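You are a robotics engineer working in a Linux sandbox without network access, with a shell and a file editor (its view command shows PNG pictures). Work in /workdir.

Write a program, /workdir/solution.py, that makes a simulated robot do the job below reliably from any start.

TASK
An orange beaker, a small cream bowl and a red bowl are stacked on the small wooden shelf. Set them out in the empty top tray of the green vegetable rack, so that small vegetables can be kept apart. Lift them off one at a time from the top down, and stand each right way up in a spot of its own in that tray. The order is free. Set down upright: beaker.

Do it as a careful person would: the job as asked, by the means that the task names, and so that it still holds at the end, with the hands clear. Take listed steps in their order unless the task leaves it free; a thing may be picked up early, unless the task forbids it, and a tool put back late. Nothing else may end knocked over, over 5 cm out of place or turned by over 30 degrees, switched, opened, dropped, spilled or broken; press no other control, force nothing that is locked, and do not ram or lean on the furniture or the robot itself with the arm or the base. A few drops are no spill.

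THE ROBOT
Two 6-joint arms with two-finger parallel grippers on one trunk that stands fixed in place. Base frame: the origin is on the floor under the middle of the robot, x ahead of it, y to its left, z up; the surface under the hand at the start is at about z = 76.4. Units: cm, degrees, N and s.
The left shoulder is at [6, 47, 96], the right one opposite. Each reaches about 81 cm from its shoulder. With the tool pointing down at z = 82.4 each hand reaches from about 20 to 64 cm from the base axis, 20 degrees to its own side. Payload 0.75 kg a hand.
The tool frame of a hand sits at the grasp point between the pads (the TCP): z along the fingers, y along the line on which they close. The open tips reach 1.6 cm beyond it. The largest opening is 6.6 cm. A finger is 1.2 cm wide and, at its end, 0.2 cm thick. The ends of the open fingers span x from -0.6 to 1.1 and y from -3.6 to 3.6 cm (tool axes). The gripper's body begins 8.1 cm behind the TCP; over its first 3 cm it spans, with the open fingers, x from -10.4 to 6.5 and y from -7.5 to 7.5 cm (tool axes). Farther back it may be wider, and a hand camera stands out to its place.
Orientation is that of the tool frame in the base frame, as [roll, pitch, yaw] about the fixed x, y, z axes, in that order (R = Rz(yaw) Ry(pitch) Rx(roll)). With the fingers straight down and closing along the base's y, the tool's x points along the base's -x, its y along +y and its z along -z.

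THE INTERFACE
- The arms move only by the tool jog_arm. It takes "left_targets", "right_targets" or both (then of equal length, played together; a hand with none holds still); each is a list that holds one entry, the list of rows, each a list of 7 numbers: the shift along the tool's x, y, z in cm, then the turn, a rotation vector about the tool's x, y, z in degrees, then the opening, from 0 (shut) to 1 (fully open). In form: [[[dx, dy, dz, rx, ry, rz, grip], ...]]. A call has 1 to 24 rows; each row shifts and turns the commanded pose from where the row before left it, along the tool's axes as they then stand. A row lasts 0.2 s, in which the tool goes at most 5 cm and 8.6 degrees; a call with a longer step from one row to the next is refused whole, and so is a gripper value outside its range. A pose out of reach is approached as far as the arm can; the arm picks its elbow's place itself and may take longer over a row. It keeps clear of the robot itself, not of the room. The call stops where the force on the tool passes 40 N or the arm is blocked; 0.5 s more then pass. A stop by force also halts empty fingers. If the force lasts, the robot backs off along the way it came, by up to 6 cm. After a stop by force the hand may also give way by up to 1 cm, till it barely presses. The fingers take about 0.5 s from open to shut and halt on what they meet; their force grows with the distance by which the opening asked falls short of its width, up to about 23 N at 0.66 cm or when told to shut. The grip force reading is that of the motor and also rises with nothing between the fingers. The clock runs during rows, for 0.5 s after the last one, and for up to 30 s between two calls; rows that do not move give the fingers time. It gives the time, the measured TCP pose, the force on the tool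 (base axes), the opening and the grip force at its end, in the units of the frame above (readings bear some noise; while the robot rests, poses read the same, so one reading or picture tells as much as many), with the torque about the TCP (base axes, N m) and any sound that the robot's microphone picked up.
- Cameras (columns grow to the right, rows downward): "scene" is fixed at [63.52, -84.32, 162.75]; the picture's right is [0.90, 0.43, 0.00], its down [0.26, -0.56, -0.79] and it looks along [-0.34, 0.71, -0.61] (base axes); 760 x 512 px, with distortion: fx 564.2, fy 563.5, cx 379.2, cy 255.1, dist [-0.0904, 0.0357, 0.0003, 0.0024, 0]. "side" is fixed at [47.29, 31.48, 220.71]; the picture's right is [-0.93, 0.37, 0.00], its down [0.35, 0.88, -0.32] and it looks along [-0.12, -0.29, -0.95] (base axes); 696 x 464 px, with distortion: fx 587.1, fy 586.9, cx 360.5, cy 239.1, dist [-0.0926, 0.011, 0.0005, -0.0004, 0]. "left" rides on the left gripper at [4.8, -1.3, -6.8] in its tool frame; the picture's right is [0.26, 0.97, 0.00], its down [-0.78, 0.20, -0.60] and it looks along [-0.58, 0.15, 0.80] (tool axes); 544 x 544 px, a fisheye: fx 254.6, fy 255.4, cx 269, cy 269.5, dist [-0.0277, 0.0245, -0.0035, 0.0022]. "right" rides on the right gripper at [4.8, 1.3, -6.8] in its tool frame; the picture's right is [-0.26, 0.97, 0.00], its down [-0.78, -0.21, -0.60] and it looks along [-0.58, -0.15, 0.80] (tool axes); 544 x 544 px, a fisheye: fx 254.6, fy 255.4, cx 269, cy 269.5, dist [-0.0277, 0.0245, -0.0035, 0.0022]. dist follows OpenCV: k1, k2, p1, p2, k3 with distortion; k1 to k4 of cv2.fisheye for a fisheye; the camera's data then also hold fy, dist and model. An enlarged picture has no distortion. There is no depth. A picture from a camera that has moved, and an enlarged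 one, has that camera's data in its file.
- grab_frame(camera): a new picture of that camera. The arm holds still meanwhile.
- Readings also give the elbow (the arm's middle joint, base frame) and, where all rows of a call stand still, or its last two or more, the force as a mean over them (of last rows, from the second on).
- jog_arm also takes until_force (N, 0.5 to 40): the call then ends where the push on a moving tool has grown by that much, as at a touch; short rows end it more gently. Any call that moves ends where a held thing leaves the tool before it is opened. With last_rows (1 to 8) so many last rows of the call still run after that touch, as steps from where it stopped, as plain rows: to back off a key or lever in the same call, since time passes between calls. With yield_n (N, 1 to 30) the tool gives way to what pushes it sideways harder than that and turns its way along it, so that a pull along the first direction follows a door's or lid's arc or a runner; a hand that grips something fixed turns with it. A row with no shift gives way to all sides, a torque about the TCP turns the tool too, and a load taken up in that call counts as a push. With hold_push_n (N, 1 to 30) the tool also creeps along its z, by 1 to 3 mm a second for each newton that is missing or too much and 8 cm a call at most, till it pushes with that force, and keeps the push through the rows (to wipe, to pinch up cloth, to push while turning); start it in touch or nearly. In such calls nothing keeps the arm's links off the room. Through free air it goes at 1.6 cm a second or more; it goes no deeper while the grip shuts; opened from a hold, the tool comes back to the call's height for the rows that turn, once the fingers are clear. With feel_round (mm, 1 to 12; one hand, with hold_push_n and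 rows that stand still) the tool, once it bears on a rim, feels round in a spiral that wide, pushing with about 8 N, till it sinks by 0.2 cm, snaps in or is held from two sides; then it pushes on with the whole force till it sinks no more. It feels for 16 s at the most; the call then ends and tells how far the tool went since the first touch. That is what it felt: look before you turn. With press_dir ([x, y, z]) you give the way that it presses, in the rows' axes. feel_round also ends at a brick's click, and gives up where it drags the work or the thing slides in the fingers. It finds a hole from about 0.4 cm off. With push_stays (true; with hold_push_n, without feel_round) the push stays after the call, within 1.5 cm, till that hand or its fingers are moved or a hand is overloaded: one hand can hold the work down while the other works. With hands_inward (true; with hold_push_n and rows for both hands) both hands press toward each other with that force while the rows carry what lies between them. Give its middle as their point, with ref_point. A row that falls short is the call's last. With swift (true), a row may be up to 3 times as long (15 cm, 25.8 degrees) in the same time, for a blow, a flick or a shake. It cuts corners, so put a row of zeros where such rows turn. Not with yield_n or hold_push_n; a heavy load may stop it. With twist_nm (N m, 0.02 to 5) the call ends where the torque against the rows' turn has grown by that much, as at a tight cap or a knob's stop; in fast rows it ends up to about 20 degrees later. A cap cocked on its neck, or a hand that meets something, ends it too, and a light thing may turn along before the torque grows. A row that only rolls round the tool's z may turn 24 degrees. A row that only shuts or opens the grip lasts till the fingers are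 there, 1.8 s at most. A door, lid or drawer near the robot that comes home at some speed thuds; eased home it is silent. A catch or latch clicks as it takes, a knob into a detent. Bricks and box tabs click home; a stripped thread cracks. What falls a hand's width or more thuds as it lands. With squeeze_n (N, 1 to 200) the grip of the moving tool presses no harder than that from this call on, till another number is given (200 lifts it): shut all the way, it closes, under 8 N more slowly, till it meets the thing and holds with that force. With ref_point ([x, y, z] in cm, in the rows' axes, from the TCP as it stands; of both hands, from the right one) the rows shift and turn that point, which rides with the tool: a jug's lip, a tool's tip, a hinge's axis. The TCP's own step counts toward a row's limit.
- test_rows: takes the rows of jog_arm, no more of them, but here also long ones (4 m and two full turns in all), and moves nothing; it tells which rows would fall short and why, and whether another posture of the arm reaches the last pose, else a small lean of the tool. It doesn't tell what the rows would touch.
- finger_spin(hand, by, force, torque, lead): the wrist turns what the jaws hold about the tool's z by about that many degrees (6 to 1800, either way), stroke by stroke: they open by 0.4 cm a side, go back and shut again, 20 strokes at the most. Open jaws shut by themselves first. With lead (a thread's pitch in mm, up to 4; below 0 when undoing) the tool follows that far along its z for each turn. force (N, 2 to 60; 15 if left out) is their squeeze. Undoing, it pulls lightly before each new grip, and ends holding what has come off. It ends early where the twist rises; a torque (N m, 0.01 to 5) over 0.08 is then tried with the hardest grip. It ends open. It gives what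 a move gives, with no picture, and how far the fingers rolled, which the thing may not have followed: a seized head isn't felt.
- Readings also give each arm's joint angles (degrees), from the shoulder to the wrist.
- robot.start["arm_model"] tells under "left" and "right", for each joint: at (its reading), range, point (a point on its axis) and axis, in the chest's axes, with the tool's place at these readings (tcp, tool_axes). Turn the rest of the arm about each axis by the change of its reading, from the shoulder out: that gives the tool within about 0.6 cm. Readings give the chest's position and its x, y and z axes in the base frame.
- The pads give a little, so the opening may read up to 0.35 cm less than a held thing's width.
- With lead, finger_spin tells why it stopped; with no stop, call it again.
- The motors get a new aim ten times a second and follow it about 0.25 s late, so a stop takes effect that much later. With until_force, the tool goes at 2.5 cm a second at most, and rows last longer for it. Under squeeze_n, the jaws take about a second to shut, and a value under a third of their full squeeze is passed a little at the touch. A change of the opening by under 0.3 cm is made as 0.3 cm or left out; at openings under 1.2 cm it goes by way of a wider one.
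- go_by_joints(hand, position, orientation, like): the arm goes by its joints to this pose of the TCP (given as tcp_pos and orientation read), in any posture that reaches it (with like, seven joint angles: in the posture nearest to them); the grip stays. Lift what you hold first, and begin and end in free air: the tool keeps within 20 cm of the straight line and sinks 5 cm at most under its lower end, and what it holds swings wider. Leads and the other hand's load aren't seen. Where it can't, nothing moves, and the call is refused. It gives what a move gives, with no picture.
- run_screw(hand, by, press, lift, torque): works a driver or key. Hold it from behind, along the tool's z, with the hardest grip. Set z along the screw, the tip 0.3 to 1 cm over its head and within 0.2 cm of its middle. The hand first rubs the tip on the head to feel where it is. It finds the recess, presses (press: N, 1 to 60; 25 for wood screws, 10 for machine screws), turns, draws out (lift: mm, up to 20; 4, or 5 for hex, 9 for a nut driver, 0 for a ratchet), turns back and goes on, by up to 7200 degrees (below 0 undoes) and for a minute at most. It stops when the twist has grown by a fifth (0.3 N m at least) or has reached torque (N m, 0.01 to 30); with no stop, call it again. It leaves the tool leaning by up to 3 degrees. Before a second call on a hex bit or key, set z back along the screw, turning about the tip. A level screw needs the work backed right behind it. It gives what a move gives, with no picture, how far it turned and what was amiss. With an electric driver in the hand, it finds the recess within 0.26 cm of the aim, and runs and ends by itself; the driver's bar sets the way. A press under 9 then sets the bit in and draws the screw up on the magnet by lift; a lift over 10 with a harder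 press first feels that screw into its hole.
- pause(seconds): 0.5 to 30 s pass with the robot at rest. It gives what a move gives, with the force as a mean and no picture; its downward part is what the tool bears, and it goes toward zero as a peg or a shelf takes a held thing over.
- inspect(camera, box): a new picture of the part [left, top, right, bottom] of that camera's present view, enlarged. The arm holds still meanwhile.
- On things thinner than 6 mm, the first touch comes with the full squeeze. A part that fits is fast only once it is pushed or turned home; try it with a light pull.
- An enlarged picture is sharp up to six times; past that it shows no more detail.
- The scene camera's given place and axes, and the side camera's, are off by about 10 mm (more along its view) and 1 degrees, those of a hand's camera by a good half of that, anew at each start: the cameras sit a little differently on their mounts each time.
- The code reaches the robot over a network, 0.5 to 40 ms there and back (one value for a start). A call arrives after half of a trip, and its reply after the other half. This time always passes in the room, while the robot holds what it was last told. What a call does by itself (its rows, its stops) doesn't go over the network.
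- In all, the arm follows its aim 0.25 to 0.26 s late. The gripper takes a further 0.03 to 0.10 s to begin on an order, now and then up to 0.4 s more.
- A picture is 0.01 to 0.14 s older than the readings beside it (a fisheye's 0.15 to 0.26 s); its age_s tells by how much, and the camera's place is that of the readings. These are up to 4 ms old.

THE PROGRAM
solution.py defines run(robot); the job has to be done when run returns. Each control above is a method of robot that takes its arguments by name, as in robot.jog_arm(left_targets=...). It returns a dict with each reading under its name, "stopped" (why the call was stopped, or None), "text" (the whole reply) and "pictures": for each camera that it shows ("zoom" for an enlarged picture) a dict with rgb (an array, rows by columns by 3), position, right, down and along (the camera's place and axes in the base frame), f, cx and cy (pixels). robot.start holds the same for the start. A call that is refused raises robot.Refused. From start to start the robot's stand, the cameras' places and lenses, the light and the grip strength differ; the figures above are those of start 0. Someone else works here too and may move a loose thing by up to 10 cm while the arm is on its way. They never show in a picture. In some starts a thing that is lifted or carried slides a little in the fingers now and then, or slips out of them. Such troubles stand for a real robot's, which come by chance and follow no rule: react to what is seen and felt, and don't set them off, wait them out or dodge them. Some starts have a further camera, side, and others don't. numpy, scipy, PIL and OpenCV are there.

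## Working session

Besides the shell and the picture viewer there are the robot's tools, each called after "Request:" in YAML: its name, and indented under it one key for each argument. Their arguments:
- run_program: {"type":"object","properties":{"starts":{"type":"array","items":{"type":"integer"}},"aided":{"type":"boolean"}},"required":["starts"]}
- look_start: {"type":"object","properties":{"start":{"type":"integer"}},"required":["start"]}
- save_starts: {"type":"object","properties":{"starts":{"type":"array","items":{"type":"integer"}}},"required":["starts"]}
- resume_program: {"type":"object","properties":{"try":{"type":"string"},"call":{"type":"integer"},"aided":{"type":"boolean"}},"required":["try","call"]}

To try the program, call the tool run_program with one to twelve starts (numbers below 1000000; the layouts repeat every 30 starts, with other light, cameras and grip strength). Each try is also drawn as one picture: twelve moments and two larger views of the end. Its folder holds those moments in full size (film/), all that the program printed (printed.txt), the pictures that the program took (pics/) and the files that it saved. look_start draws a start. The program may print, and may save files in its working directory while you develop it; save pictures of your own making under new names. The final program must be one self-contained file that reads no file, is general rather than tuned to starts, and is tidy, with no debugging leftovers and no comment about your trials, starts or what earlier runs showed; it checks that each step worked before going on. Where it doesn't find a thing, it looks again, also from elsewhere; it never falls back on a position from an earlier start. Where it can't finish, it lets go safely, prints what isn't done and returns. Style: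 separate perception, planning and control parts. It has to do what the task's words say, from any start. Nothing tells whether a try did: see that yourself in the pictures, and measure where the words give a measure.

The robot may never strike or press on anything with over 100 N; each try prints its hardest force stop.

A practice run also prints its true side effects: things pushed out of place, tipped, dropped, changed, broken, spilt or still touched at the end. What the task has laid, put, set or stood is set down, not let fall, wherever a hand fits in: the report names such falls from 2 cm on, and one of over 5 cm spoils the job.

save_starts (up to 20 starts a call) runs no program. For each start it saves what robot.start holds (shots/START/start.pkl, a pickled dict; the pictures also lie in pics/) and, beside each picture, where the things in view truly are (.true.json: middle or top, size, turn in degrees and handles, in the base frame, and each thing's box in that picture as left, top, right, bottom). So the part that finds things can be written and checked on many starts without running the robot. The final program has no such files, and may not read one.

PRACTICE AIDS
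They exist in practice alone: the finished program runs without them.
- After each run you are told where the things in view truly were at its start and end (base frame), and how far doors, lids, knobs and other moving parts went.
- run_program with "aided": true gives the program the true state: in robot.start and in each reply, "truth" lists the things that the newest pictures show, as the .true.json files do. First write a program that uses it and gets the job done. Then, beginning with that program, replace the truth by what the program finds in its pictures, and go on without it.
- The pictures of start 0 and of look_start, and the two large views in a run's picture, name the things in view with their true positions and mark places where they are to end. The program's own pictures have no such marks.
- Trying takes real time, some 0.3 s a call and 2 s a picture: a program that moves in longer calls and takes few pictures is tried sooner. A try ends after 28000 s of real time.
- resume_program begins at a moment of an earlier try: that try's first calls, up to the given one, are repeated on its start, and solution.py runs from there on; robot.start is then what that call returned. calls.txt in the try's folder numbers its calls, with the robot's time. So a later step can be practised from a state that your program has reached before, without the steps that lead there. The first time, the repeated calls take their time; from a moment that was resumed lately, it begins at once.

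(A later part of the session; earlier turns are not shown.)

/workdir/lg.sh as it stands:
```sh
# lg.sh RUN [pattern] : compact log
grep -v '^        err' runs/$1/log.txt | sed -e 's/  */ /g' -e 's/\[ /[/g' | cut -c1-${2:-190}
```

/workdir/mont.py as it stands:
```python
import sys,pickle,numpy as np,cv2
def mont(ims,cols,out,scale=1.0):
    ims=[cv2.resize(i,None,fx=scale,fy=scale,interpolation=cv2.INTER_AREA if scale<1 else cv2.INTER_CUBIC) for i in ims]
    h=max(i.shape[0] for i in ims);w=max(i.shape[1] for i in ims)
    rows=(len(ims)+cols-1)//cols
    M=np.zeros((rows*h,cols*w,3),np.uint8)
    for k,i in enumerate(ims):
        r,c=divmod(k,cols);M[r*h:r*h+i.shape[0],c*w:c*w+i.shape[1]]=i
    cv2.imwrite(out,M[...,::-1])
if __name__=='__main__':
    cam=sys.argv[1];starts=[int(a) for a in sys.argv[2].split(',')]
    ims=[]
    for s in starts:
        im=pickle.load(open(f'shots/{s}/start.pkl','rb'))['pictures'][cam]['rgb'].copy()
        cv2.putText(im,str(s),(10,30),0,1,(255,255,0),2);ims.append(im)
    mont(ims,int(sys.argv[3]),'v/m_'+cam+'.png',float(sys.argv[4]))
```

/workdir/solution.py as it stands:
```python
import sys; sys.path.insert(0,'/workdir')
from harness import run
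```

```bash
cd /workdir && cat src/30_control.py src/40_job.py
```

```text
# ======================================================================================
# Control
# ======================================================================================

class Arm:
    """One arm with its gripper and camera.

    Friction holds each joint back, so the aim leads the wanted pose by an amount that is
    learnt for each joint and for each way that it turns.
    """

    def __init__(self, robot, hand):
        self.robot, self.hand = robot, hand
        self._read(robot.start)
        self.aim, self.opening = self.pose, FULL_GAP
        self.lead = np.array([-JOINT_PLAY, JOINT_PLAY])
        self.rising = np.zeros(6, bool)
        self.nominal_mount = self.pose.inverse() @ camera_pose(robot.start["pictures"][hand])
        self.mount, self.mount_agreement = self.nominal_mount, 0.0
        self.gains = white_gains(robot.start["pictures"][hand]["rgb"])

    def _read(self, reply):
        self.pose = Pose(np.array(reply[f"{self.hand}_tcp_pos"], float),
                         Rotation.from_euler("xyz", reply[f"{self.hand}_orientation"], degrees=True).as_matrix())
        self.gap = reply[f"{self.hand}_finger_gap"]

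    def _joints(self, pose):
        return joints_for(self.hand, pose.pos, pose.rot)

    def _present_lead(self):
        return np.where(self.rising, self.lead[1], self.lead[0])

    def _send(self, aims):
        """Plays aims as rows, one every 0.2 s."""
        steps = [self.aim]
        for aim in aims:
            length, angle = steps[-1].distance(aim)
            count = int(max(length / 4.8, angle / 8.4)) + 1
            steps += [steps[-1].toward(aim, (n + 1) / count) for n in range(count)]
        changes = [before.inverse() @ after for before, after in zip(steps, steps[1:])]
        rows = np.array([[*c.pos, *np.degrees(turn_vector(c.rot)), self.opening / FULL_GAP] for c in changes]).tolist()
        for first in range(0, len(rows), 24):
            reply = self.robot.jog_arm(**{f"{self.hand}_targets": [rows[first:first + 24]]})
            self._read(reply)
            if reply["stopped"]:
                self.aim, self.lead = self.pose, np.array([-JOINT_PLAY, JOINT_PLAY])
                raise Trouble(reply["stopped"])
            self.aim = steps[min(first + 24, len(rows))]

    def follow(self, poses, free=True):
        """Goes through poses. A move that ends in free air shows how much lead the joints need."""
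        start = reached = self._joints(self.pose)
        aims = []
        for pose in poses:
            joints = self._joints(pose)
            moving = np.abs(joints - reached) > 0.12
            self.rising = np.where(moving, joints > reached, self.rising)
            reached = np.where(moving, joints, reached)
            aims.append(pose_for(self.hand, joints + self._present_lead()))
        self._send(aims + aims[-1:])
        if free:
            now = self._joints(self.pose)
            change = np.clip(self._joints(self.aim) - now - self._present_lead(), -2.0, 2.0)
            new_posture = np.abs(now - start).max() > 6
            self.lead += change * (np.array([~self.rising, self.rising]) | new_posture)
            self.lead = np.sort(self.lead, axis=0)

    def move(self, goal, step=1.0, free=True):
        self.follow(glide(self.pose, goal, step), free)

    def shift(self, by, step=1.0):
        self.move(self.pose.shifted(by), step)

    def settle(self, point):
        """Brings the TCP onto a point close by; small errors sideways are left to the wrist, which has the least play."""
        for _ in range(4):
            error = np.abs(self.pose.local(point))
            if np.all(error < [0.25, 0.08, 0.35]):
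                return
            if np.all(error < [0.6, 0.6, 0.35]):
                wrist = self.pose.apply(-WRIST_TO_TCP * UP)
                self.follow([self.pose.turned(turn_between(self.pose.pos - wrist, point - wrist), wrist)])
            else:
                self.move(Pose(point, self.pose.rot))

    def touch_down(self, highest, lowest):
        """Lowers the hand till it falls behind its aim. Returns whether that came between two heights of the TCP."""
        lag, play = 0.0, 1.5
        while lag < play and self.pose.pos[2] > lowest:
            before = self.pose.pos[2]
            self._send([self.aim.shifted(-0.35 * UP)])
            short = self.pose.pos[2] - before + 0.35
            lag, play = (0.0, 0.4) if short < 0.09 else (lag + short, play)
        self._send([self.aim.shifted(lag * UP)])
        return lowest < self.pose.pos[2] < highest

    def set_gap(self, gap):
        self.opening = gap
        self._send([self.aim] * 3)

    def look(self):
        picture = self.robot.grab_frame(camera=self.hand)["pictures"][self.hand]
        self.pose = camera_pose(picture) @ self.nominal_mount.inverse()
        return self.view_of(picture)

    def view_of(self, picture):
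        """A picture from the present pose, with the camera's true place and the fingers marked as hiding."""
        view = View(picture, self.gains)
        if self.gap > FULL_GAP - 0.2 and self.mount_agreement < 0.85:
            mount, agreement = fit_camera_mount(view, self.nominal_mount, self.gap)
            if agreement > self.mount_agreement:
                self.mount, self.mount_agreement = mount, agreement
        view.pose = self.pose @ self.mount
        for side in (-1, 1):
            view.hide(self.pose.apply(finger_hull(side, self.gap)))
            view.hide(self.pose.apply(finger_root(side, self.gap)))
        return view

# ======================================================================================
# The job
# ======================================================================================

@dataclass
class Load:
    """A ware in a hand: its rim in the tool's axes, and the tool's pose as it was taken."""
    arm: Arm
    held: Rim
    origin: Pose


class Job:
    """Looks round, moves one ware at a time, and after any trouble backs off and looks round again."""

    def __init__(self, robot):
        self.robot = robot
        self.arms = {hand: Arm(robot, hand) for hand in HANDS}
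        self.scene = None
        self.load = None
        self.failed = {ware: [] for ware in TOP_DOWN}
        self.movable = list(TOP_DOWN)

    # ---- Getting about

    def other(self, arm):
        return next(other for other in self.arms.values() if other is not arm)

    def nearest_arm(self, point):
        return self.arms[min(HANDS, key=lambda hand: np.linalg.norm(SHOULDERS[hand] - point))]

    @property
    def keeper(self):
        """The arm that watches the tray."""
        return self.nearest_arm(self.scene.tray.pose.pos)

    def go(self, arm, goal, gap, held=None):
        other = self.other(arm)
        scene = self.scene.with_balls(placed(body_balls(other.hand, other.gap), other.pose.pos, other.pose.rot))
        route = plan_route(scene, arm.hand, arm.pose, goal, max(arm.gap, gap), 2.0 if held else 3.0, held)
        arm.opening = gap
        arm.follow(route)

    def park(self, arm):
        goal = survey_pose(self.scene.tray) if arm is self.keeper else rest_pose(arm.hand)
        if arm.pose.distance(goal)[0] > 3 or arm.opening < FULL_GAP:
            self.go(arm, goal, FULL_GAP)

    def back_off(self, arm):
        """Brings an empty hand up out of whatever it is among."""
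        if self.scene.clearance(placed(hand_balls(arm.hand, FULL_GAP), arm.pose.pos, arm.pose.rot)) < 2.0:
            arm.set_gap(max(arm.opening, TIGHT_GAP))
            arm.shift(6.0 * UP)

    # ---- Looking round

    def fixed_view(self):
        return View(self.robot.grab_frame(camera="scene")["pictures"]["scene"])

    def find_tray(self):
        tray = propose_tray([arm.look() for arm in self.arms.values()])
        if tray is None:
            for arm in self.arms.values():
                arm.move(rest_pose(arm.hand), 3.0)
            tray = propose_tray([self.fixed_view()] + [arm.look() for arm in self.arms.values()])
        if tray is None:
            raise Trouble("the tray is not in sight")
        self.scene = Scene(tray)

    def survey_tray(self):
        """Sees the tray and what stands in it afresh; wares that are no longer to be seen there are forgotten."""
        scene, arm = self.scene, self.keeper
        self.park(arm)
        view = arm.look()
        tray, level, length = refine_tray(view, scene.tray, arm.pose.pos)
        if length < 60:
            scene.move_tray(propose_tray([view, self.fixed_view()]) or scene.tray)
            raise Trouble("the tray is not where it was expected")
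        scene.move_tray(tray)
        view.pose = view.pose.turned(level, arm.pose.pos)
        for ware in TOP_DOWN:
            known = scene.rims.get(ware)
            if (known is None or scene.in_tray(known)) and not (self.load and self.load.held.ware is ware):
                guess = Rim(ware, tray.pose.pos + ware.height * UP if known is None else known.centre, UP)
                scene.note(ware, sight_rim(view, guess, standing_in(tray, ware)))

    def unseen(self):
        return [ware for ware in TOP_DOWN if ware not in self.scene.rims]

    def search_shelf(self, foot):
        """Looks for the unseen wares round the foot of the stack, from one viewpoint after another."""
        scene, arm = self.scene, self.nearest_arm(foot)
        scene.stack_foot = foot
        for pose in viewpoints(scene, arm.hand, foot + 10 * UP, 15.0, arm.pose):
            if not self.unseen():
                break
            self.go(arm, pose, FULL_GAP)
            for rim in sight_stack(arm.look(), self.unseen(), foot):
                scene.note(rim.ware, rim)

    def look_round(self):
        """Finds everything afresh."""
        if self.scene is None:
            self.find_tray()
        scene = self.scene
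        if scene.stack_foot is not None:
            for arm in self.arms.values():
                self.back_off(arm)
            self.park(self.other(self.keeper))
        self.park(self.keeper)
        scene.rims = {ware: rim for ware, rim in scene.rims.items() if scene.in_tray(rim)}
        self.survey_tray()
        if scene.stack_foot is not None:
            self.search_shelf(scene.stack_foot)
        else:
            for foot in shelf_guesses(scene.tray):
                self.search_shelf(foot)
                if RED in scene.rims:
                    scene.stack_foot = scene.rims[RED].centre - RED.height * UP
                    break
            else:
                scene.stack_foot = None
                raise Trouble("the stack is not in sight")

    def sight(self, arm, ware, reach):
        """Sees a ware afresh near where it was, or returns None. What it stands in is taken to have gone along."""
        scene, guess = self.scene, self.scene.rims[ware]
        rim = sight_rim(arm.look(), guess, within(guess.centre, reach, 3.0))
        if rim:
            for other in scene.nested(guess):
                scene.rims[other] = replace(scene.rims[other], centre=scene.rims[other].centre + rim.centre - guess.centre)
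            scene.rims[ware] = rim
        return rim

    def check_load(self):
        """Sees and feels afresh how the ware sits in the fingers. Returns the picture."""
        arm, held = self.load.arm, self.load.held
        view, guess = arm.look(), held.moved(arm.pose)
        rim = sight_rim(view, guess, within(guess.centre, 4.0, 4.0), 12.0)
        if rim and between_fingers(rim.moved(arm.pose.inverse())):
            self.load.held = rim.moved(arm.pose.inverse())
        elif arm.gap < EMPTY_GAP:
            self.load = None
            raise Trouble(f"the {held.ware.name} is not in the hand")
        return view

    # ---- Taking and putting

    def take(self, ware):
        scene = self.scene
        planned = replace(scene.rims[ware], axis=UP)
        grip = plan_grip(scene, planned, self.failed[ware])
        arm = self.arms[grip.hand]
        gap, inward = (TIGHT_GAP, 0.2) if ware is CREAM and RED in scene.nested(planned) else (PINCH_GAP, 0.0)

        def watch():
            rim = self.sight(arm, ware, 14.0)
            if rim is None:
                raise Trouble(f"the {ware.name} is not where it was")
            if np.linalg.norm(flat(rim.centre - planned.centre)) > 3.0:
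                self.failed[ware].pop()
                raise Trouble(f"the {ware.name} has been moved")
            return rim

        self.park(self.other(arm))
        self.failed[ware].append(grip)
        self.go(arm, grip.pose(planned).shifted(LOOK_RISE * UP), gap)
        arm.move(grip.pose(watch(), ware.bite + 1.3, inward))
        for _ in range(5):
            rim = watch()
            hover = grip.pose(rim, ware.bite + 1.3, inward).pos
            near = np.linalg.norm(hover - arm.pose.pos) < 0.7
            arm.settle(hover)
            if near:
                break
        else:
            raise Trouble(f"the fingers don't come over the {ware.name}'s rim")
        entry = grip.pose(rim, ware.bite - 0.5, inward).pos
        arm.move(Pose(entry, arm.pose.rot), 0.5)
        arm.settle(entry)
        arm.move(Pose(grip.pose(rim, 0.0, inward).pos, arm.pose.rot), 0.5, free=False)
        held = (self.sight(arm, ware, 14.0) or rim).moved(arm.pose.inverse())
        if not between_fingers(held, gap):
            raise Trouble(f"the {ware.name}'s rim is not between the fingers")
        arm.set_gap(0.0)
        self.load = Load(arm, held, arm.pose)
        self.check_load()
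        self.failed[ware].pop()

    def lift(self):
        """Raises the load straight up till it is free of what it stood on or in."""
        arm, rim = self.load.arm, self.load.held.moved(self.load.arm.pose)
        rise = lift_for(self.scene, rim)
        if rise > 0.5:
            arm.shift(rise * UP, 0.7)
        self.check_load()

    def put(self):
        scene, load = self.scene, self.load
        arm, ware = load.arm, load.held.ware
        self.lift()
        if arm is not self.keeper:
            self.survey_tray()
        placing = plan_put(scene, arm.hand, arm.pose.rot, load.held)
        if placing is None:
            raise Trouble(f"there is no free spot for the {ware.name}")
        low = load.held.moved(arm.pose).foot[2] < scene.tray.floor + TRAY_WALL
        self.go(arm, placing.pose(load.held).shifted(FREE_RISE * UP if low else way_in(arm.hand, placing.spot)), 0.0, load.held)
        view = self.check_load()
        view.hide(ware_points(load.held.moved(arm.pose)))
        tray, _, length = refine_tray(view, scene.tray, arm.pose.pos, 1.0, (24, 12, 6, 3, 2))
        if length > 20:
            placing = replace(placing, spot=placing.spot.moved(tray.pose @ scene.tray.pose.inverse()))
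            scene.move_tray(tray)
        arm.move(placing.pose(load.held).shifted(FREE_RISE * UP), 0.8)
        self.check_load()
        goal = placing.pose(load.held)
        arm.move(goal.shifted(1.8 * UP), 0.5, free=False)
        if not arm.touch_down(goal.pos[2] + 1.4, goal.pos[2] - 2.5):
            raise Trouble(f"the {ware.name} does not meet the tray's floor")
        if arm is self.keeper and ware in self.movable:
            self.movable.remove(ware)
        self.let_go()

    def let_go(self):
        """Opens the fingers and draws them up off a ware that stands."""
        self.check_load()
        arm, rim = self.load.arm, self.load.held.moved(self.load.arm.pose)
        self.scene.rims[rim.ware], self.load = rim, None
        arm.set_gap(PINCH_GAP)
        rim = self.sight(arm, rim.ware, 2.0) or rim
        aside = pinch_point(rim.moved(arm.pose.inverse()))[1] * arm.pose.rot[:, 1]
        arm.shift(flat(aside) + (rim.ware.bite + 2.5) * UP, 0.7)
        if not self.sight(arm, rim.ware, 3.0):
            raise Trouble(f"the {rim.ware.name} is not where it was set down")

    # ---- The whole

    def work(self):
        """Goes on from wherever the job stands. Returns whether a last look shows it done."""
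        if self.load:
            self.put()
        self.look_round()
        ware = next_ware(self.scene, self.movable)
        if ware is None:
            return True
        for _ in range(2 * len(TOP_DOWN)):
            self.take(ware)
            self.put()
            ware = next_ware(self.scene, self.movable)
            if ware is None:
                break
        return False

    def run(self):
        for _ in range(ROUNDS):
            try:
                if self.work():
                    break
            except (Trouble, self.robot.Refused) as trouble:
                print(f"Trouble: {trouble}")
        undone = [ware.name for ware in TOP_DOWN if not (self.scene and well_placed(self.scene, ware))]
        print(f"Not done: {', '.join(undone)} not standing in the tray." if undone else "Done.")


def run(robot):
    Job(robot).run()
```

```bash
cd /workdir && cp solution.py dev_stub.py && sh lg.sh 013_start6 170 | sed -n 1,200p | grep -n -i -B12 -A14 'stopped\|force' | head -120
```

```text
38- #23 t36 left rows 24 p [40.11 -6.69 97.49] gap 0.34 gf 32.4 F [-16.8 25.8 -6.4] 
39- #24 t37 left rows 3 p [40.64 -8.64 94.28] gap 0.34 gf 33.3 F [-6.3 10.4 0.6] 
40- #25 grab_frame left pic 11
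41- RIM beaker [39.56 -11.71 95.01] tilt 3.0 sup 1.00 ext 0.44 pinch [0.41 -0.14 -0.5 ] [0.36 0.13 -0.92] true [39.4 -11.4 89.5] tilt 6
42- TRAY [41.93 -31.76 76.86] 88.8 [-0.24 3.27 0. ] 75.2
43- #26 t39 left rows 8 p [42.1 -9.26 89.24] gap 0.34 gf 33.0 F [-12.2 17.7 -0.3] 
44- #27 grab_frame left pic 12
45- RIM beaker [41.05 -12.44 89.72] tilt 0.7 sup 0.98 ext 0.43 pinch [0.37 -0.09 -0.32] [0.36 0.12 -0.93] true [40.7 -11.8 84.4] tilt 5
46- #28 t41 left rows 4 p [42.37 -9.18 88.77] gap 0.34 gf 32.8 F [17.7 -29. -1.6] 
47- #29 t41 left rows 1 p [42.35 -9.22 88.53] gap 0.34 gf 33.2 F [20. -32.7 -0.5] 
48- #30 t42 left rows 1 p [42.35 -9.21 88.05] gap 0.34 gf 32.5 F [21. -33.3 -1.4] 
49- #31 t43 left rows 1 p [42.33 -9.22 87.83] gap 0.34 gf 33.1 F [20.2 -33. -0.2] 
50: #32 t44 left rows 1 p [42.24 -9.14 87.2 ] gap 0.34 gf 33.4 F [13.1 -21.7 2.2] stopped in row 1 (left hand): the force on the tool passed its limit at 40 N (the readings 
51:PRINT Trouble: stopped in row 1 (left hand): the force on the tool passed its limit at 40 N (the readings are from after the stop); the commanded pose is now the measured
52- #33 t45 left rows 5 p [42.23 -9.2 89.47] gap 0.34 gf 32.4 F [-3.7 6.4 0.8] 
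53- #34 grab_frame left pic 13
54- RIM beaker [41.15 -12.48 89.81] tilt 1.7 sup 0.98 ext 0.45 pinch [0.45 -0.04 -0.05] [0.36 0.1 -0.93] true [40.9 -11.7 84.6] tilt 4
55- #35 grab_frame right pic 14
56- TRAY [41.34 -32.07 76.58] 89.8 [-1.97 -0.08 0. ] 109.6
57-PUT (array([35.39, -12.55, 86.58]), 0.68)
58- #36 t47 left rows 4 p [36.65 -9.21 88.96] gap 0.34 gf 32.5 F [16.1 -32.3 -0.6] 
59- #37 grab_frame left pic 15
60- RIM beaker [35.56 -12.41 89.33] tilt 2.0 sup 1.00 ext 0.44 pinch [0.41 -0.08 -0.35] [0.36 0.13 -0.93] true [35.5 -11.5 83.9] tilt 3
61- TRAY [41.81 -31.72 76.48] 88.8 [0.56 1.16 0. ] 36.0
62- #38 t48 left rows 3 p [37.29 -8.83 88.98] gap 0.34 gf 33.0 F [12.5 -24.7 -2.4] 
63- #39 grab_frame left pic 16
64- RIM beaker [36.24 -12.07 89.38] tilt 1.0 sup 1.00 ext 0.44 pinch [0.38 -0.05 -0.21] [0.36 0.12 -0.93] true [36.1 -11.3 84. ] tilt 4
65- #40 t50 left rows 4 p [37.48 -8.87 88.74] gap 0.34 gf 33.5 F [-14.1 28.8 -3.4] 
```

```bash
cd /workdir && sh lg.sh 013_start11 190 | grep -n -B22 -A34 'PRINT Trouble' | head -150
```

```text
102- RIM beaker [43.58 -44.73 86.58] tilt 2.1 sup 0.98 ext 0.47 pinch [0.51 -0.69 -0.55] [0.05 -0.19 -0.98] true [43.9 -44.5 81.4] tilt 0
103- #70 t78 right rows 8 p [40.07 -44.2 90.48] gap 2.17 gf 0.0 F [-1.5 0.4 -9.9] 
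104- #71 grab_frame right pic 25
105- RIM beaker [43.46 -44.56 86.55] tilt 0.9 sup 1.00 ext 0.81 pinch [0.49 0.67 3.85] [0.03 -0.17 -0.99] true [43.7 -44.4 81.4] tilt 0
106-PLAN cream bowl Grip(hand='left', azimuth=210, lean=0)
107- #72 t83 right rows 19 p [41.28 -26.67 109.11] gap 6.61 gf 0.0 F [-14.1 -10.2 -11.6] 
108- #73 t86 left rows 10 p [33.95 15.98 98.03] gap 1.29 gf 0.1 F [-9. 10.6 -2.1] 
109- #74 grab_frame left pic 26
110- RIM cream bowl [39.43 19.72 92.75] tilt 3.7 sup 0.95 ext 0.68 pinch [0.42 -0.37 5.47] [-0.05 0.18 -0.98] true [39. 18. 90.] tilt 0
111- #75 t87 left rows 4 p [34.61 16.01 95.41] gap 1.29 gf 0.1 F [-2.1 4.9 2. ] 
112- #76 grab_frame left pic 27
113- RIM cream bowl [39.46 19.63 92.82] tilt 3.8 sup 0.97 ext 0.65 pinch [0.36 -0.51 2.74] [-0. 0.2 -0.98] true [39. 18. 90.] tilt 0
114- #77 t88 left rows 2 p [34.13 16.07 95.12] gap 1.29 gf 0.1 F [-6.1 9.8 -2.8] 
115- #78 t89 left rows 2 p [34.34 15.76 95.72] gap 1.29 gf 0.0 F [-6.4 8.5 -2.5] 
116- #79 t91 left rows 6 p [34.64 16. 93.91] gap 1.29 gf 0.2 F [1.2 -1. 5.5] 
117- #80 t92 left rows 4 p [34.74 16.6 92.64] gap 1.29 gf 0.1 F [1.9 -3.1 5.2] 
118- #81 grab_frame left pic 28
119- RIM cream bowl [39.43 19.43 92.74] tilt 3.9 sup 0.97 ext 0.62 pinch [0.38 -0.42 0.02] [0. 0.18 -0.98] true [38.9 18. 90. ] tilt 1
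120- #82 t93 left rows 3 p [34.78 16.61 92.59] gap 0.23 gf 33.0 F [-0.8 -2.9 6.6] 
121- #83 grab_frame left pic 29
122- RIM cream bowl [38.86 18.94 94.05] tilt 3.3 sup 0.76 ext 0.34 pinch [0.47 -0.79 -1.88] [0.1 0.25 -0.96] true [39. 18.1 90. ] tilt 1
123- #84 t97 left rows 11 p [35.04 16.52 98.79] gap 0.0 gf 25.3 F [2.9 -3.5 2.1] stopped in row 11 (left hand): the held thing left the tool; the commanded pose is now the measured one
124:PRINT Trouble: stopped in row 11 (left hand): the held thing left the tool; the commanded pose is now the measured one
125- #85 grab_frame left pic 30
126- RIM cream bowl [36.74 17.13 99.31] tilt 21.1 sup 0.69 ext 0.28 pinch [0.91 -3.04 -3.21] [0.1 0.55 -0.83] true [38.8 17.9 90. ] tilt 0
127:PRINT Trouble: the cream bowl is not in the hand
128- #86 t100 left rows 10 p [17.17 26.27 115.64] gap 6.57 gf 0.1 F [1.7 -3.2 -4.9] 
129- #87 grab_frame right pic 31
130- TRAY [41.66 -26.31 76.55] 90.9 [-0.63 -1.11 0. ] 102.4
131- RIM beaker [43.72 -44.7 86.28] tilt 1.3 sup 1.00 ext 1.00 pinch [0.14 -14.05 23.53] [-0.12 -0. -0.99] true [43.7 -44.4 81.4] tilt 0
132- RIM cream bowl NONE [38.8, 17.9, 90.0]
133- RIM red bowl NONE [39.0, 18.0, 89.5]
134- #88 t104 left rows 16 p [38.96 19.97 111. ] gap 6.57 gf 0.0 F [-13.3 10.7 -10.4] 
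135- #89 grab_frame left pic 32
136- RIM cream bowl [38.83 19.93 92.61] tilt 5.3 sup 1.00 ext 1.00 pinch [5.71 -1.57 18.21] [-0.01 0.08 -1. ] true [38.8 17.9 90. ] tilt 0
137- RIM red bowl [39.07 20.09 92.73] tilt 4.2 sup 0.92 ext 0.92 pinch [4.65 -5.85 17.89] [-0.01 0.06 -1. ] true [39. 18. 89.5] tilt 0
138-PLAN cream bowl Grip(hand='left', azimuth=210, lean=-10)
139- #90 t110 left rows 19 p [33.9 16.88 99.09] gap 1.37 gf 0.1 F [2.2 -0.1 5.1] 
140- #91 grab_frame left pic 33
141- RIM cream bowl [39.21 19.78 92.37] tilt 3.7 sup 1.00 ext 0.81 pinch [0.25 -1.27 6.76] [-0.24 0.21 -0.95] true [38.8 17.9 90. ] tilt 0
142- #92 t111 left rows 5 p [34.09 16.21 95.12] gap 1.37 gf 0.1 F [0. 0.8 4.7] 
143- #93 grab_frame left pic 34
144- RIM cream bowl [39.25 19.54 92.53] tilt 3.7 sup 0.98 ext 0.70 pinch [0.42 -0.31 2.68] [-0.16 0.2 -0.97] true [38.8 17.9 90. ] tilt 0
145- #94 t112 left rows 2 p [33.95 16. 94.96] gap 1.37 gf 0.1 F [-3.2 4.5 1.7] 
146- #95 t113 left rows 2 p [34.08 15.81 95.46] gap 1.37 gf 0.1 F [-2.4 1.4 -7.6] 
147- #96 t115 left rows 5 p [34.44 16.18 93.75] gap 1.37 gf 0.0 F [-0.1 -2. 4.8] 
148- #97 t116 left rows 2 p [34.33 16.39 93.55] gap 1.37 gf 0.0 F [-1. -1.1 2.7] 
149- #98 t117 left rows 4 p [34.73 16.2 92.74] gap 1.37 gf 0.1 F [0.5 -0.8 7.4] 
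150- #99 grab_frame left pic 35
151- RIM cream bowl [39.2 19.31 92.55] tilt 3.9 sup 1.00 ext 0.68 pinch [0.35 -0.54 0.27] [-0.18 0.17 -0.97] true [38.8 17.9 90. ] tilt 1
152- #100 t118 left rows 3 p [34.76 16.23 92.69] gap 0.23 gf 33.1 F [-1.5 0.8 6.4] 
153- #101 grab_frame left pic 36
154- RIM cream bowl [39.46 19.56 92.53] tilt 3.3 sup 0.98 ext 0.49 pinch [0.41 -0.2 0.13] [-0.17 0.2 -0.96] true [38.9 18.1 90. ] tilt 1
155- #102 t122 left rows 13 p [34.56 16.44 100.15] gap 0.19 gf 33.5 F [0.8 -1.6 -7.4] 
156- #103 grab_frame left pic 37
157- RIM cream bowl [39.4 19.91 99.51] tilt 5.7 sup 0.98 ext 0.51 pinch [0.43 -0.03 0.27] [-0.18 0.26 -0.95] true [38.7 18.3 97.2] tilt 5
158- #104 grab_frame right pic 38
159- TRAY [41.64 -26.44 76.55] 91.0 [-0.77 -1.07 0. ] 102.4
160- RIM beaker [43.7 -44.75 86.33] tilt 1.2 sup 1.00 ext 1.00 pinch [0.16 -14.08 23.46] [-0.12 -0. -0.99] true [43.7 -44.4 81.4] tilt 0
161-PUT (array([39.91, -12.97, 82.15]), 0.66)
```

```bash
cd /workdir && cat > f1.py <<'E'
import glob,re,numpy as np,sys
sys.path.insert(0,'.')
rows=[]
for f in glob.glob('runs/01[0-3]*/log.txt'):
    L=open(f).read().split('\n');el=None;pend=[]
    for l in L:
        m=re.search(r'#(\d+) t\d+ (\w+) rows.*F \[([^\]]*)\]',l)
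        if m: pend.append((np.linalg.norm(np.array(m.group(3).split(),float)),m.group(2)))
        m=re.search(r'elbow (-?\d+)',l)
        if m and pend: rows.append((int(m.group(1)),pend[-1][0]));pend=[]
rows=np.array(rows)
for a in range(20,130,5):
    s=rows[(rows[:,0]>=a)&(rows[:,0]<a+5),1]
    if len(s): print(a,len(s),np.percentile(s,[50,90,100]).round(1))
E
python3 f1.py; grep -h -B1 -A1 'rows 1 p' runs/013_start6/log.txt | head -8; sed -n 1,60p runs/013_start6/log.txt | grep -n 'PUT\|PLAN\|elbow' | tail -5
```

```text
20 2 [18.5 27.3 29.5]
25 3 [31.  33.4 34. ]
30 4 [28.5 34.5 35. ]
35 27 [31.3 35.4 37.6]
40 43 [25.4 33.1 36.1]
45 60 [14.4 31.4 34.9]
50 73 [14.8 31.7 35.3]
55 20 [20.6 27.7 32.8]
60 7 [22.1 25.8 26. ]
65 41 [ 9.6 23.8 25. ]
70 21 [19.7 21.5 23.8]
75 35 [16.5 21.6 22.2]
80 61 [ 8.6 19.7 21.2]
85 79 [ 7.5 17.8 21.2]
90 91 [ 8.  14.3 17.3]
95 43 [ 9.3 14.2 18. ]
100 55 [ 6.4 10.3 18.1]
105 15 [ 7.1 12.9 14.7]
110 18 [ 6.4 10.1 11.6]
115 12 [12.5 16.7 16.8]
120 85 [11.  15.6 16.6]
125 35 [ 8.1 15.9 18.8]
        err [ 0.33 -0.14  0.53] 1.2 lead [-3.37 -1.53  0.02  0.4 ] elbow 26
  #29 t41 left rows 1 p [42.35 -9.22 88.53] gap 0.34 gf 33.2 F [ 20.  -32.7  -0.5] 
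  #30 t42 left rows 1 p [42.35 -9.21 88.05] gap 0.34 gf 32.5 F [ 21.  -33.3  -1.4] 
  #31 t43 left rows 1 p [42.33 -9.22 87.83] gap 0.34 gf 33.1 F [ 20.2 -33.   -0.2] 
  #32 t44 left rows 1 p [42.24 -9.14 87.2 ] gap 0.34 gf 33.4 F [ 13.1 -21.7   2.2] stopped in row 1 (left hand): the force on the tool passed its limit at 40 N (the readings are from after the stop); the commanded pose is now the measured one
PRINT Trouble: stopped in row 1 (left hand): the force on the tool passed its limit at 40 N (the readings are from after the stop); the commanded pose is now the measured one
--
        err [ 0.07 -0.03  0.78] 0.7 lead [-1.5  -0.11  0.87  1.03] elbow 46
42:        err [ 0.03  0.03 -0.06] 0.1 lead [-2.04 -0.2  -0.53 -0.15] elbow 65
47:PUT (array([ 39.86, -12.59,  86.56]), 0.39)
50:        err [-0.04  0.23 -0.13] 0.4 lead [-1.37  0.47 -1.98 -1.6 ] elbow 35
55:        err [ 0.08 -0.14 -0.03] 0.1 lead [-3.37 -1.53  0.02  0.4 ] elbow 19
59:        err [ 0.33 -0.14  0.53] 1.2 lead [-3.37 -1.53  0.02  0.4 ] elbow 26
```

```bash
cd /workdir && python3 show.py 013_start11 81,83,85,101, 1 && sh lg.sh 013_start10 190 | grep -n -B26 -A30 'PRINT Trouble' | head -90
```

```text
24- #14 t17 left rows 5 p [36.46 20.08 97.87] gap 2.21 gf 0.0 F [0.7 -2.3 5. ] 
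25- #15 grab_frame left pic 7
26- RIM beaker [38.67 22.84 98.09] tilt 2.1 sup 0.92 ext 0.60 pinch [0.39 0.05 -0.36] [0.01 0.07 -1. ] true [39. 23. 92.9] tilt 0
27- #16 t18 left rows 3 p [36.5 20.12 97.86] gap 0.36 gf 23.4 F [-1.5 1. 5.8] 
28- #17 grab_frame left pic 8
29- RIM beaker [38.54 22.75 98.12] tilt 3.6 sup 0.98 ext 0.41 pinch [0.43 -0.13 -0.44] [0.08 0.07 -0.99] true [38.8 22.8 92.9] tilt 0
30- #18 t21 left rows 11 p [36.57 20.09 104.35] gap 0.33 gf 24.2 F [0.5 -0.1 -8. ] 
31- #19 grab_frame left pic 9
32- RIM beaker [38.46 22.61 104.81] tilt 6.1 sup 1.00 ext 0.42 pinch [0.46 -0.26 -0.8 ] [0.07 0.14 -0.99] true [38.8 22.7 99.3] tilt 2
33- #20 grab_frame right pic 10
34- TRAY [41.61 -22.35 76.43] 88.9 [1.78 0.45 0. ] 108.0
35-PUT (array([35.98, -2.74, 86.43]), 0.65)
36- #21 t26 left rows 21 p [32.54 -2.95 94.42] gap 0.33 gf 24.2 F [-1.4 2.2 2.2] 
37- #22 grab_frame left pic 11
38- RIM beaker [35.71 -2.6 95.07] tilt 1.9 sup 0.92 ext 0.38 pinch [0.42 -0.21 -0.62] [0.03 0.13 -0.99] true [36.4 -2.4 89.7] tilt 4
39- TRAY [41.6 -21.58 76.53] 90.1 [-1.62 -0.04 0. ] 37.6
40- #23 t28 left rows 8 p [32.09 -2.27 87.88] gap 0.33 gf 23.8 F [11.9 -26.3 -1.6] 
41- #24 grab_frame left pic 12
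42- RIM beaker [35.43 -2. 88.23] tilt 1.4 sup 0.92 ext 0.39 pinch [0.48 -0.08 -0.3 ] [0.03 0.11 -0.99] true [35.9 -1.8 83.1] tilt 3
43- #25 t30 left rows 3 p [32.25 -2.8 88.75] gap 0.33 gf 23.9 F [-4.1 4.8 -7.2] 
44- #26 t30 left rows 1 p [32.33 -2.87 88.73] gap 0.33 gf 23.7 F [8.9 -19.5 0.1] 
45- #27 t31 left rows 1 p [32.37 -2.95 88.74] gap 0.33 gf 24.0 F [7.1 -14.1 0.4] 
46- #28 t32 left rows 1 p [32.35 -2.86 88.33] gap 0.33 gf 24.0 F [8.3 -19. 0.1] 
47- #29 t32 left rows 1 p [32.37 -2.93 88.28] gap 0.33 gf 24.0 F [4.5 -10.5 1.1] 
48- #30 t33 left rows 1 p [32.43 -3. 88.13] gap 0.33 gf 23.8 F [6.1 -12.9 1.2] 
49- #31 t34 left rows 1 p [32.37 -2.91 88.11] gap 0.33 gf 24.1 F [-0.3 -1.8 -3. ] 
50:PRINT Trouble: the beaker does not meet the tray's floor
51- #32 t35 left rows 3 p [32.34 -2.88 89.39] gap 0.33 gf 23.9 F [0.8 -0.7 -8.2] 
52- #33 grab_frame left pic 13
53- RIM beaker [35.63 -2.57 89.76] tilt 0.5 sup 0.86 ext 0.37 pinch [0.49 -0.13 -0.38] [0.02 0.11 -0.99] true [36.1 -2.6 84.5] tilt 2
54- #34 grab_frame right pic 14
55- TRAY [41.45 -22.59 76.45] 89.1 [1.52 0.68 0. ] 97.6
56-PUT (array([37.27, -3.02, 86.45]), 0.68)
57- #35 t36 left rows 2 p [33.9 -3.44 89.75] gap 0.33 gf 23.8 F [-12.4 24.3 -3.2] 
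58- #36 grab_frame left pic 15
59- RIM beaker [37.12 -3.12 90.14] tilt 0.3 sup 0.92 ext 0.39 pinch [0.38 -0.18 -0.43] [0.01 0.12 -0.99] true [37.6 -3.1 84.9] tilt 2
60- TRAY [41.77 -21.25 76.45] 89.9 [-0.93 -0.24 0. ] 39.2
61- #37 t38 left rows 3 p [34.08 -2.25 88.56] gap 0.33 gf 23.8 F [12.9 -26.2 -1. ] 
62- #38 grab_frame left pic 16
63- RIM beaker [37.37 -1.96 88.89] tilt 0.5 sup 0.86 ext 0.37 pinch [0.49 -0.12 -0.37] [0.02 0.12 -0.99] true [37.8 -1.9 83.7] tilt 1
64- #39 t39 left rows 3 p [34.03 -2.1 87.86] gap 0.33 gf 24.0 F [14. -26.8 -1.2] 
65- #40 t39 left rows 1 p [34.02 -2.1 87.62] gap 0.33 gf 23.8 F [13.3 -24.7 -1.9] 
66- #41 t40 left rows 1 p [34.06 -2.21 87.64] gap 0.33 gf 23.9 F [11.1 -19. -0.2] 
67- #42 t41 left rows 1 p [34.06 -2.27 87.55] gap 0.33 gf 23.8 F [9.9 -19.4 0.1] 
68- #43 t42 left rows 1 p [34.04 -2.21 87.23] gap 0.33 gf 23.9 F [9.9 -18.2 0.1] 
69- #44 t42 left rows 1 p [34.05 -2.25 87.07] gap 0.33 gf 24.1 F [8.4 -17.4 1.2] 
70- #45 t43 left rows 1 p [34.06 -2.26 86.86] gap 0.33 gf 24.1 F [2.6 -4.6 -1.1] 
71- #46 t44 left rows 1 p [34.05 -2.26 86.6 ] gap 0.33 gf 23.7 F [7.9 -14. 1.9] 
72- #47 t44 left rows 1 p [34.06 -2.28 86.39] gap 0.33 gf 23.7 F [8.2 -12.3 1. ] 
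73- #48 t45 left rows 1 p [34.1 -2.33 86.33] gap 0.33 gf 23.6 F [6.9 -13. 3.5] 
74- #49 t46 left rows 1 p [34.09 -2.32 86.34] gap 0.33 gf 23.8 F [1.7 -3.3 -1.2] 
75- #50 grab_frame left pic 17
76- RIM beaker [37.3 -1.98 86.79] tilt 1.4 sup 0.88 ext 0.38 pinch [0.37 -0.16 -0.41] [0.02 0.12 -0.99] true [37.9 -2. 81.5] tilt 3
77- #51 t48 left rows 3 p [34.09 -2.31 86.35] gap 2.21 gf 0.1 F [-3.9 8.8 -1.7] 
78- #52 grab_frame left pic 18
79- RIM beaker [37.78 -2.17 86.59] tilt 2.1 sup 0.86 ext 0.53 pinch [0.4 0.31 -0.27] [-0.03 0.15 -0.99] true [38.1 -2.1 81.4] tilt 0
80- #53 t50 left rows 8 p [34.18 -2.4 90.71] gap 2.21 gf 0.0 F [0.4 -1. -7.4] 
```

```bash
cd /workdir && cat > rel.py <<'E'
# per release: rows of the descent, true state before and after opening
import glob,re,sys,numpy as np
for f in sorted(glob.glob('runs/'+sys.argv[1]+'/log.txt')):
    L=[re.sub(r' +',' ',l).replace('[ ','[') for l in open(f) if not l.startswith('        err')]
    put=None
    for i,l in enumerate(L):
        if l.startswith('PUT'): put=re.search(r'\[(.*?)\]',l).group(1) if 'array' in l else None
        m=re.search(r'(\w+) rows 3 p .* gap 2\.[12]',l)
        if m and 'RIM' in L[i-1] and i>3 and ' rows 1 ' in L[i-3]:
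            n=0
            while ' rows 1 ' in L[i-3-n]: n+=1
            tr=lambda s:(re.search(r'true (.*)',s).group(1) if 'true' in s else s.strip()[-30:])
            print(f.split('/')[1],m.group(1)[0],L[i-1].split()[1][:5],'plan',put,'steps',n,'| held',tr(L[i-1]),'| open',tr(L[i+2]),'| off',tr(L[i+5]) if i+5<len(L) else '')
E
python3 rel.py '013*' | sed 's/start//;s/tilt /t/g'
```

```text
013_10 l beake plan 37.27, -3.02, 86.45 steps 10 | held [37.9 -2. 81.5] t3 | open [38.1 -2.1 81.4] t0 | off [38.1 -2.1 81.4] t0
013_10 r beake plan 41.28, -40.4 , 86.43 steps 6 | held [42.8 -39.3 81.7] t7 | open [43.2 -39.3 81.5] t2 | off [42.9 -39.2 81.4] t0
013_10 l cream plan 42.47, -5.4 , 82.01 steps 9 | held [42. -5. 79.2] t1 | open [42. -4.9 79.2] t0 | off [42. -4.9 79.2] t0
013_10 r cream plan 41.79, -24.25, 82.06 steps 9 | held [41.7 -23.7 79.4] t4 | open [41.8 -23.7 79.2] t0 | off [41.8 -23.7 79.2] t0
013_10 l red plan 45.12, -7.19, 82.53 steps 8 | held [45.7 -7.2 79.5] t1 | open [45.8 -7.3 79.4] t0 | off [45.8 -7.3 79.4] t0
013_11 l beake plan 36.66, -7.12, 86.6  steps 8 | held [38.4 -8.7 81.9] t6 | open [38.9 -9. 81.4] t0 | off [38.8 -8.9 81.4] t0
013_11 r beake plan 43.1 , -44.53, 85.95 steps 5 | held [43.4 -44.3 81.7] t7 | open [43.9 -44.5 81.4] t0 | off [43.7 -44.4 81.4] t0
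013_11 l cream plan 39.91, -12.97, 82.15 steps 10 | held [41.2 -14.2 79.5] t7 | open [41.4 -14.6 79.2] t0 | off [41.4 -14.6 79.2] t0
013_11 r cream plan 42.94, -29.05, 81.12 steps 8 | held [41.9 -28.4 79.4] t4 | open [42.1 -28.5 79.2] t0 | off [42.1 -28.5 79.2] t0
013_11 l red plan 41.16, -11.61, 82.65 steps 11 | held [40.6 -13.6 79.7] t5 | open [40.7 -13.7 79.4] t0 | off [40.7 -13.7 79.4] t0
013_12 l beake plan 38.66, -11.67, 86.54 steps 6 | held [38.7 -11.1 81.7] t4 | open [38.3 -11.6 81.4] t0 | off [38.3 -11.6 81.4] t0
013_12 r beake plan 41.64, -48.85, 86.16 steps 6 | held [42.1 -49.4 81.5] t2 | open [42.2 -49.5 81.4] t0 | off [42.2 -49.5 81.4] t0
013_12 r cream plan 42.05, -34.51, 81.94 steps 9 | held [42.5 -34.1 79.4] t5 | open [42.8 -34.1 79.2] t0 | off [42.8 -34.1 79.2] t0
013_12 r red plan 41.83, -16.46, 82.39 steps 8 | held [41.9 -15.4 79.6] t3 | open [42.1 -15.3 79.4] t0 | off [42.1 -15.3 79.4] t0
013_13 l beake plan 37.43, -2.38, 86.52 steps 5 | held [37.4 -2. 81.8] t3 | open [37.7 -1.9 81.4] t0 | off [37.7 -1.9 81.4] t0
013_13 r beake plan 41.82, -39.48, 86.54 steps 7 | held [42. -38.9 81.7] t7 | open [42.4 -38.8 81.5] t2 | off [42.1 -38.8 81.4] t0
013_13 l cream plan 41.87, -6.63, 82.1  steps 6 | held [41.6 -5.8 79.3] t3 | open [41.6 -5.6 79.2] t0 | off [41.6 -5.6 79.2] t0
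013_13 r cream plan 41.5 , -24.29, 82.02 steps 9 | held [41.6 -23.7 79.3] t2 | open [41.7 -23.7 79.2] t0 | off [41.7 -23.7 79.2] t0
013_13 l red plan 44.85, -6.78, 82.6  steps 6 | held [45. -6. 79.6] t2 | open [45. -5.8 79.4] t0 | off [45. -5.8 79.4] t0
013_3 l beake plan 34.43, -11.96, 86.42 steps 4 | held [35.9 -10.9 81.5] t1 | open [35.8 -10.9 81.4] t0 | off [35.8 -10.9 81.4] t0
013_3 r beake plan 40.59, -48.99, 86.45 steps 7 | held [42.2 -49.5 81.6] t5 | open [42.4 -49.8 81.4] t0 | off [42.4 -49.7 81.4] t0
013_3 r cream plan 41.31, -34.34, 81.83 steps 8 | held [41.4 -34. 79.4] t5 | open [41.6 -34.1 79.2] t0 | off [41.6 -34.1 79.2] t0
013_3 r red plan 41.19, -16.85, 82.03 steps 9 | held [41.2 -14.5 79.8] t6 | open [41.5 -14.3 79.4] t0 | off [41.5 -14.3 79.4] t0
013_5 l beake plan 37.32, -7.24, 86.47 steps 6 | held [38.2 -7. 81.7] t8 | open [38.7 -7. 81.4] t1 | off [38.6 -7.1 81.4] t0
013_5 r beake plan 42.15, -43.39, 86.02 steps 4 | held [41.6 -44.1 81.5] t3 | open [41.8 -44.3 81.4] t0 | off [41.8 -44.3 81.4] t0
013_5 l cream plan 41.72, -13.04, 82.01 steps 7 | held [41.5 -12.2 79.3] t2 | open [41.6 -12.2 79.2] t0 | off [41.6 -12.2 79.2] t0
013_5 r cream plan 42.31, -28.19, 81.7  steps 8 | held [42.5 -26.7 79.4] t4 | open [42.7 -26.7 79.2] t0 | off [42.7 -26.7 79.2] t0
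013_5 l red plan 44.9 , -9.95, 82.57 steps 8 | held [45. -10.9 79.7] t4 | open [45.2 -10.8 79.4] t0 | off [45.2 -10.8 79.4] t0
013_6 l beake plan 35.39, -12.55, 86.58 steps 11 | held [36.6 -11.8 81.6] t4 | open [36.4 -12.2 81.4] t0 | off [36.4 -12.1 81.4] t0
013_6 r beake plan 41.27, -49.67, 86.56 steps 8 | held [42. -49.8 81.5] t3 | open [42. -50.1 81.4] t0 | off [42. -50.1 81.4] t0
013_6 r cream plan 41.38, -34.67, 82.16 steps 9 | held [41.7 -34.3 79.3] t2 | open [41.8 -34.3 79.2] t0 | off [41.8 -34.3 79.2] t0
013_6 r red plan 42.02, -16.66, 82.48 steps 8 | held [41.9 -16.1 79.6] t3 | open [42. -16. 79.4] t0 | off [42. -16. 79.4] t0
013_7 l beake plan 35.34, -5.76, 86.56 steps 8 | held [36.1 -5. 82.2] t5 | open [36.6 -5. 81.4] t0 | off [36.6 -5. 81.4] t0
013_7 r beake plan 40.03, -39.09, 86.59 steps 6 | held [41.7 -39.2 81.5] t3 | open [42.1 -39.2 81.4] t0 | off [42.1 -39.2 81.4] t0
013_7 l cream plan 41.74, -6.52, 82.06 steps 8 | held [41.7 -6.5 79.4] t5 | open [41.9 -6.5 79.2] t0 | off [41.9 -6.5 79.2] t0
013_7 r cream plan 41.17, -24.66, 82.12 steps 9 | held [41.7 -24.1 79.3] t3 | open [41.8 -24.2 79.2] t0 | off [41.8 -24.2 79.2] t0
013_7 l red plan 43.02, -7.01, 82.63 steps 10 | held [43.2 -8.3 79.8] t5 | open [43.4 -8.3 79.4] t0 | off [43.4 -8.3 79.4] t0
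```

```bash
cd /workdir && sh lg.sh 013_start10 190 | awk '/PLAN red/{p=1} p' | grep -v grab_frame | sed -n 12,48p
```

```text
 #162 t181 left rows 3 p [32.78 19.03 92.3 ] gap 0.3 gf 23.8 F [-4.1 5.8 3.3] 
 RIM red bowl [38.24 22.94 92.67] tilt 0.5 sup 1.00 ext 0.54 pinch [0.45 -0.36 -0.55] [-0.16 0.22 -0.96] true [38.6 23.2 89.6] tilt 0
 #164 t183 left rows 6 p [32.68 19.04 95.87] gap 0.23 gf 23.9 F [0. -2. -9.8] 
 RIM red bowl [38.19 23.13 95.56] tilt 5.2 sup 1.00 ext 0.55 pinch [0.31 -0.18 -0.44] [-0.15 0.3 -0.94] true [38.3 23.1 92.5] tilt 5
 TRAY [41.78 -22.12 76.43] 88.7 [1.94 0.14 0. ] 94.4
 RIM beaker [42.36 -40.02 86.35] tilt 2.7 sup 1.00 ext 1.00 pinch [0.92 -14.78 23.03] [-0.12 0.03 -0.99] true [42.9 -39.2 81.4] tilt 0
 RIM cream bowl [41.51 -24.43 81.86] tilt 1.2 sup 1.00 ext 1.00 pinch [-1.04 1.94 27.5 ] [-0.12 0.01 -0.99] true [41.8 -23.7 79.2] tilt 0
PUT (array([45.12, -7.19, 82.53]), 0.73)
 #167 t188 left rows 20 p [36.01 -5.32 89.6 ] gap 0.23 gf 23.2 F [-9.7 22.7 -3.1] 
 RIM red bowl [42.94 -4.59 89.82] tilt 1.0 sup 0.97 ext 0.53 pinch [0.33 -0.15 -0.39] [-0.15 0.31 -0.94] true [43.2 -4.4 86.8] tilt 1
 TRAY [41.66 -22.11 76.45] 89.4 [-0.52 -0.17 0. ] 15.2
 #169 t190 left rows 8 p [38.18 -7.97 85.25] gap 0.23 gf 23.3 F [-13.1 26.8 -1.5] 
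 RIM red bowl [45.06 -7.3 85.57] tilt 0.3 sup 0.96 ext 0.53 pinch [0.32 -0.17 -0.44] [-0.15 0.31 -0.94] true [45.4 -7.2 82.5] tilt 1
 #171 t192 left rows 4 p [38.45 -8.01 84.15] gap 0.23 gf 23.9 F [2.4 -3.8 3.2] 
 #172 t192 left rows 1 p [38.43 -8.01 83.74] gap 0.23 gf 23.6 F [1.7 -3.8 4.6] 
 #173 t193 left rows 1 p [38.43 -7.99 83.38] gap 0.23 gf 24.4 F [3. -2.9 4.1] 
 #174 t194 left rows 1 p [38.43 -8.01 83.01] gap 0.23 gf 24.2 F [1.9 -3.7 4.2] 
 #175 t194 left rows 1 p [38.43 -7.99 82.75] gap 0.23 gf 24.3 F [1.4 -3. 4.9] 
 #176 t195 left rows 1 p [38.39 -7.92 82.22] gap 0.23 gf 24.5 F [-5. 11.3 2. ] 
 #177 t196 left rows 1 p [38.46 -7.98 82.19] gap 0.23 gf 23.9 F [-1.3 4.9 3.5] 
 #178 t197 left rows 1 p [38.52 -8.06 82.13] gap 0.23 gf 24.3 F [-4.9 10.3 6.9] 
 #179 t197 left rows 1 p [38.5 -8.04 82.11] gap 0.23 gf 23.6 F [-3.5 8.9 1.4] 
 RIM red bowl [45.42 -7.33 82.54] tilt 1.4 sup 1.00 ext 0.55 pinch [0.35 -0.14 -0.35] [-0.15 0.29 -0.94] true [45.7 -7.2 79.5] tilt 1
 #181 t199 left rows 3 p [38.34 -8.08 82.05] gap 2.24 gf 0.0 F [-8.9 16.3 -1.6] 
 RIM red bowl [45.51 -7.36 82.5 ] tilt 0.4 sup 0.99 ext 0.71 pinch [0.33 0.15 -0.48] [-0.15 0.31 -0.94] true [45.8 -7.3 79.4] tilt 0
 #183 t201 left rows 8 p [38.54 -8.28 86.84] gap 2.24 gf 0.0 F [-0.3 -0.9 -7.9] 
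 RIM red bowl [45.51 -7.34 82.63] tilt 0.3 sup 0.98 ext 0.81 pinch [0.26 -1.39 3.96] [-0.15 0.32 -0.93] true [45.8 -7.3 79.4] tilt 0
 #185 t206 left rows 18 p [16.79 26.56 115.98] gap 6.6 gf 0.1 F [-0.9 -1.9 -6.3] 
 TRAY [41.92 -22.18 76.42] 88.7 [1.86 -0.02 0. ] 94.4
 RIM beaker [42.48 -40.13 86.26] tilt 2.9 sup 1.00 ext 1.00 pinch [0.84 -14.87 23.03] [-0.11 0.04 -0.99] true [42.9 -39.2 81.4] tilt 0
 RIM cream bowl [41.64 -24.48 81.85] tilt 0.8 sup 1.00 ext 1.00 pinch [-0.99 2.03 27.3 ] [-0.12 -0.01 -0.99] true [41.8 -23.7 79.2] tilt 0
 RIM red bowl [46. -8.35 82.29] tilt 1.1 sup 0.97 ext 0.83 pinch [-0.57 6.34 26.52] [-0.11 0. -0.99] true [45.8 -7.3 79.4] tilt 0
PRINT Done.
mounts [('left', array([0.5 , -0.3 , -0.72]), 0.88), ('right', array([-1.42, -0.18, 0.36]), 0.94)] real s 263
```

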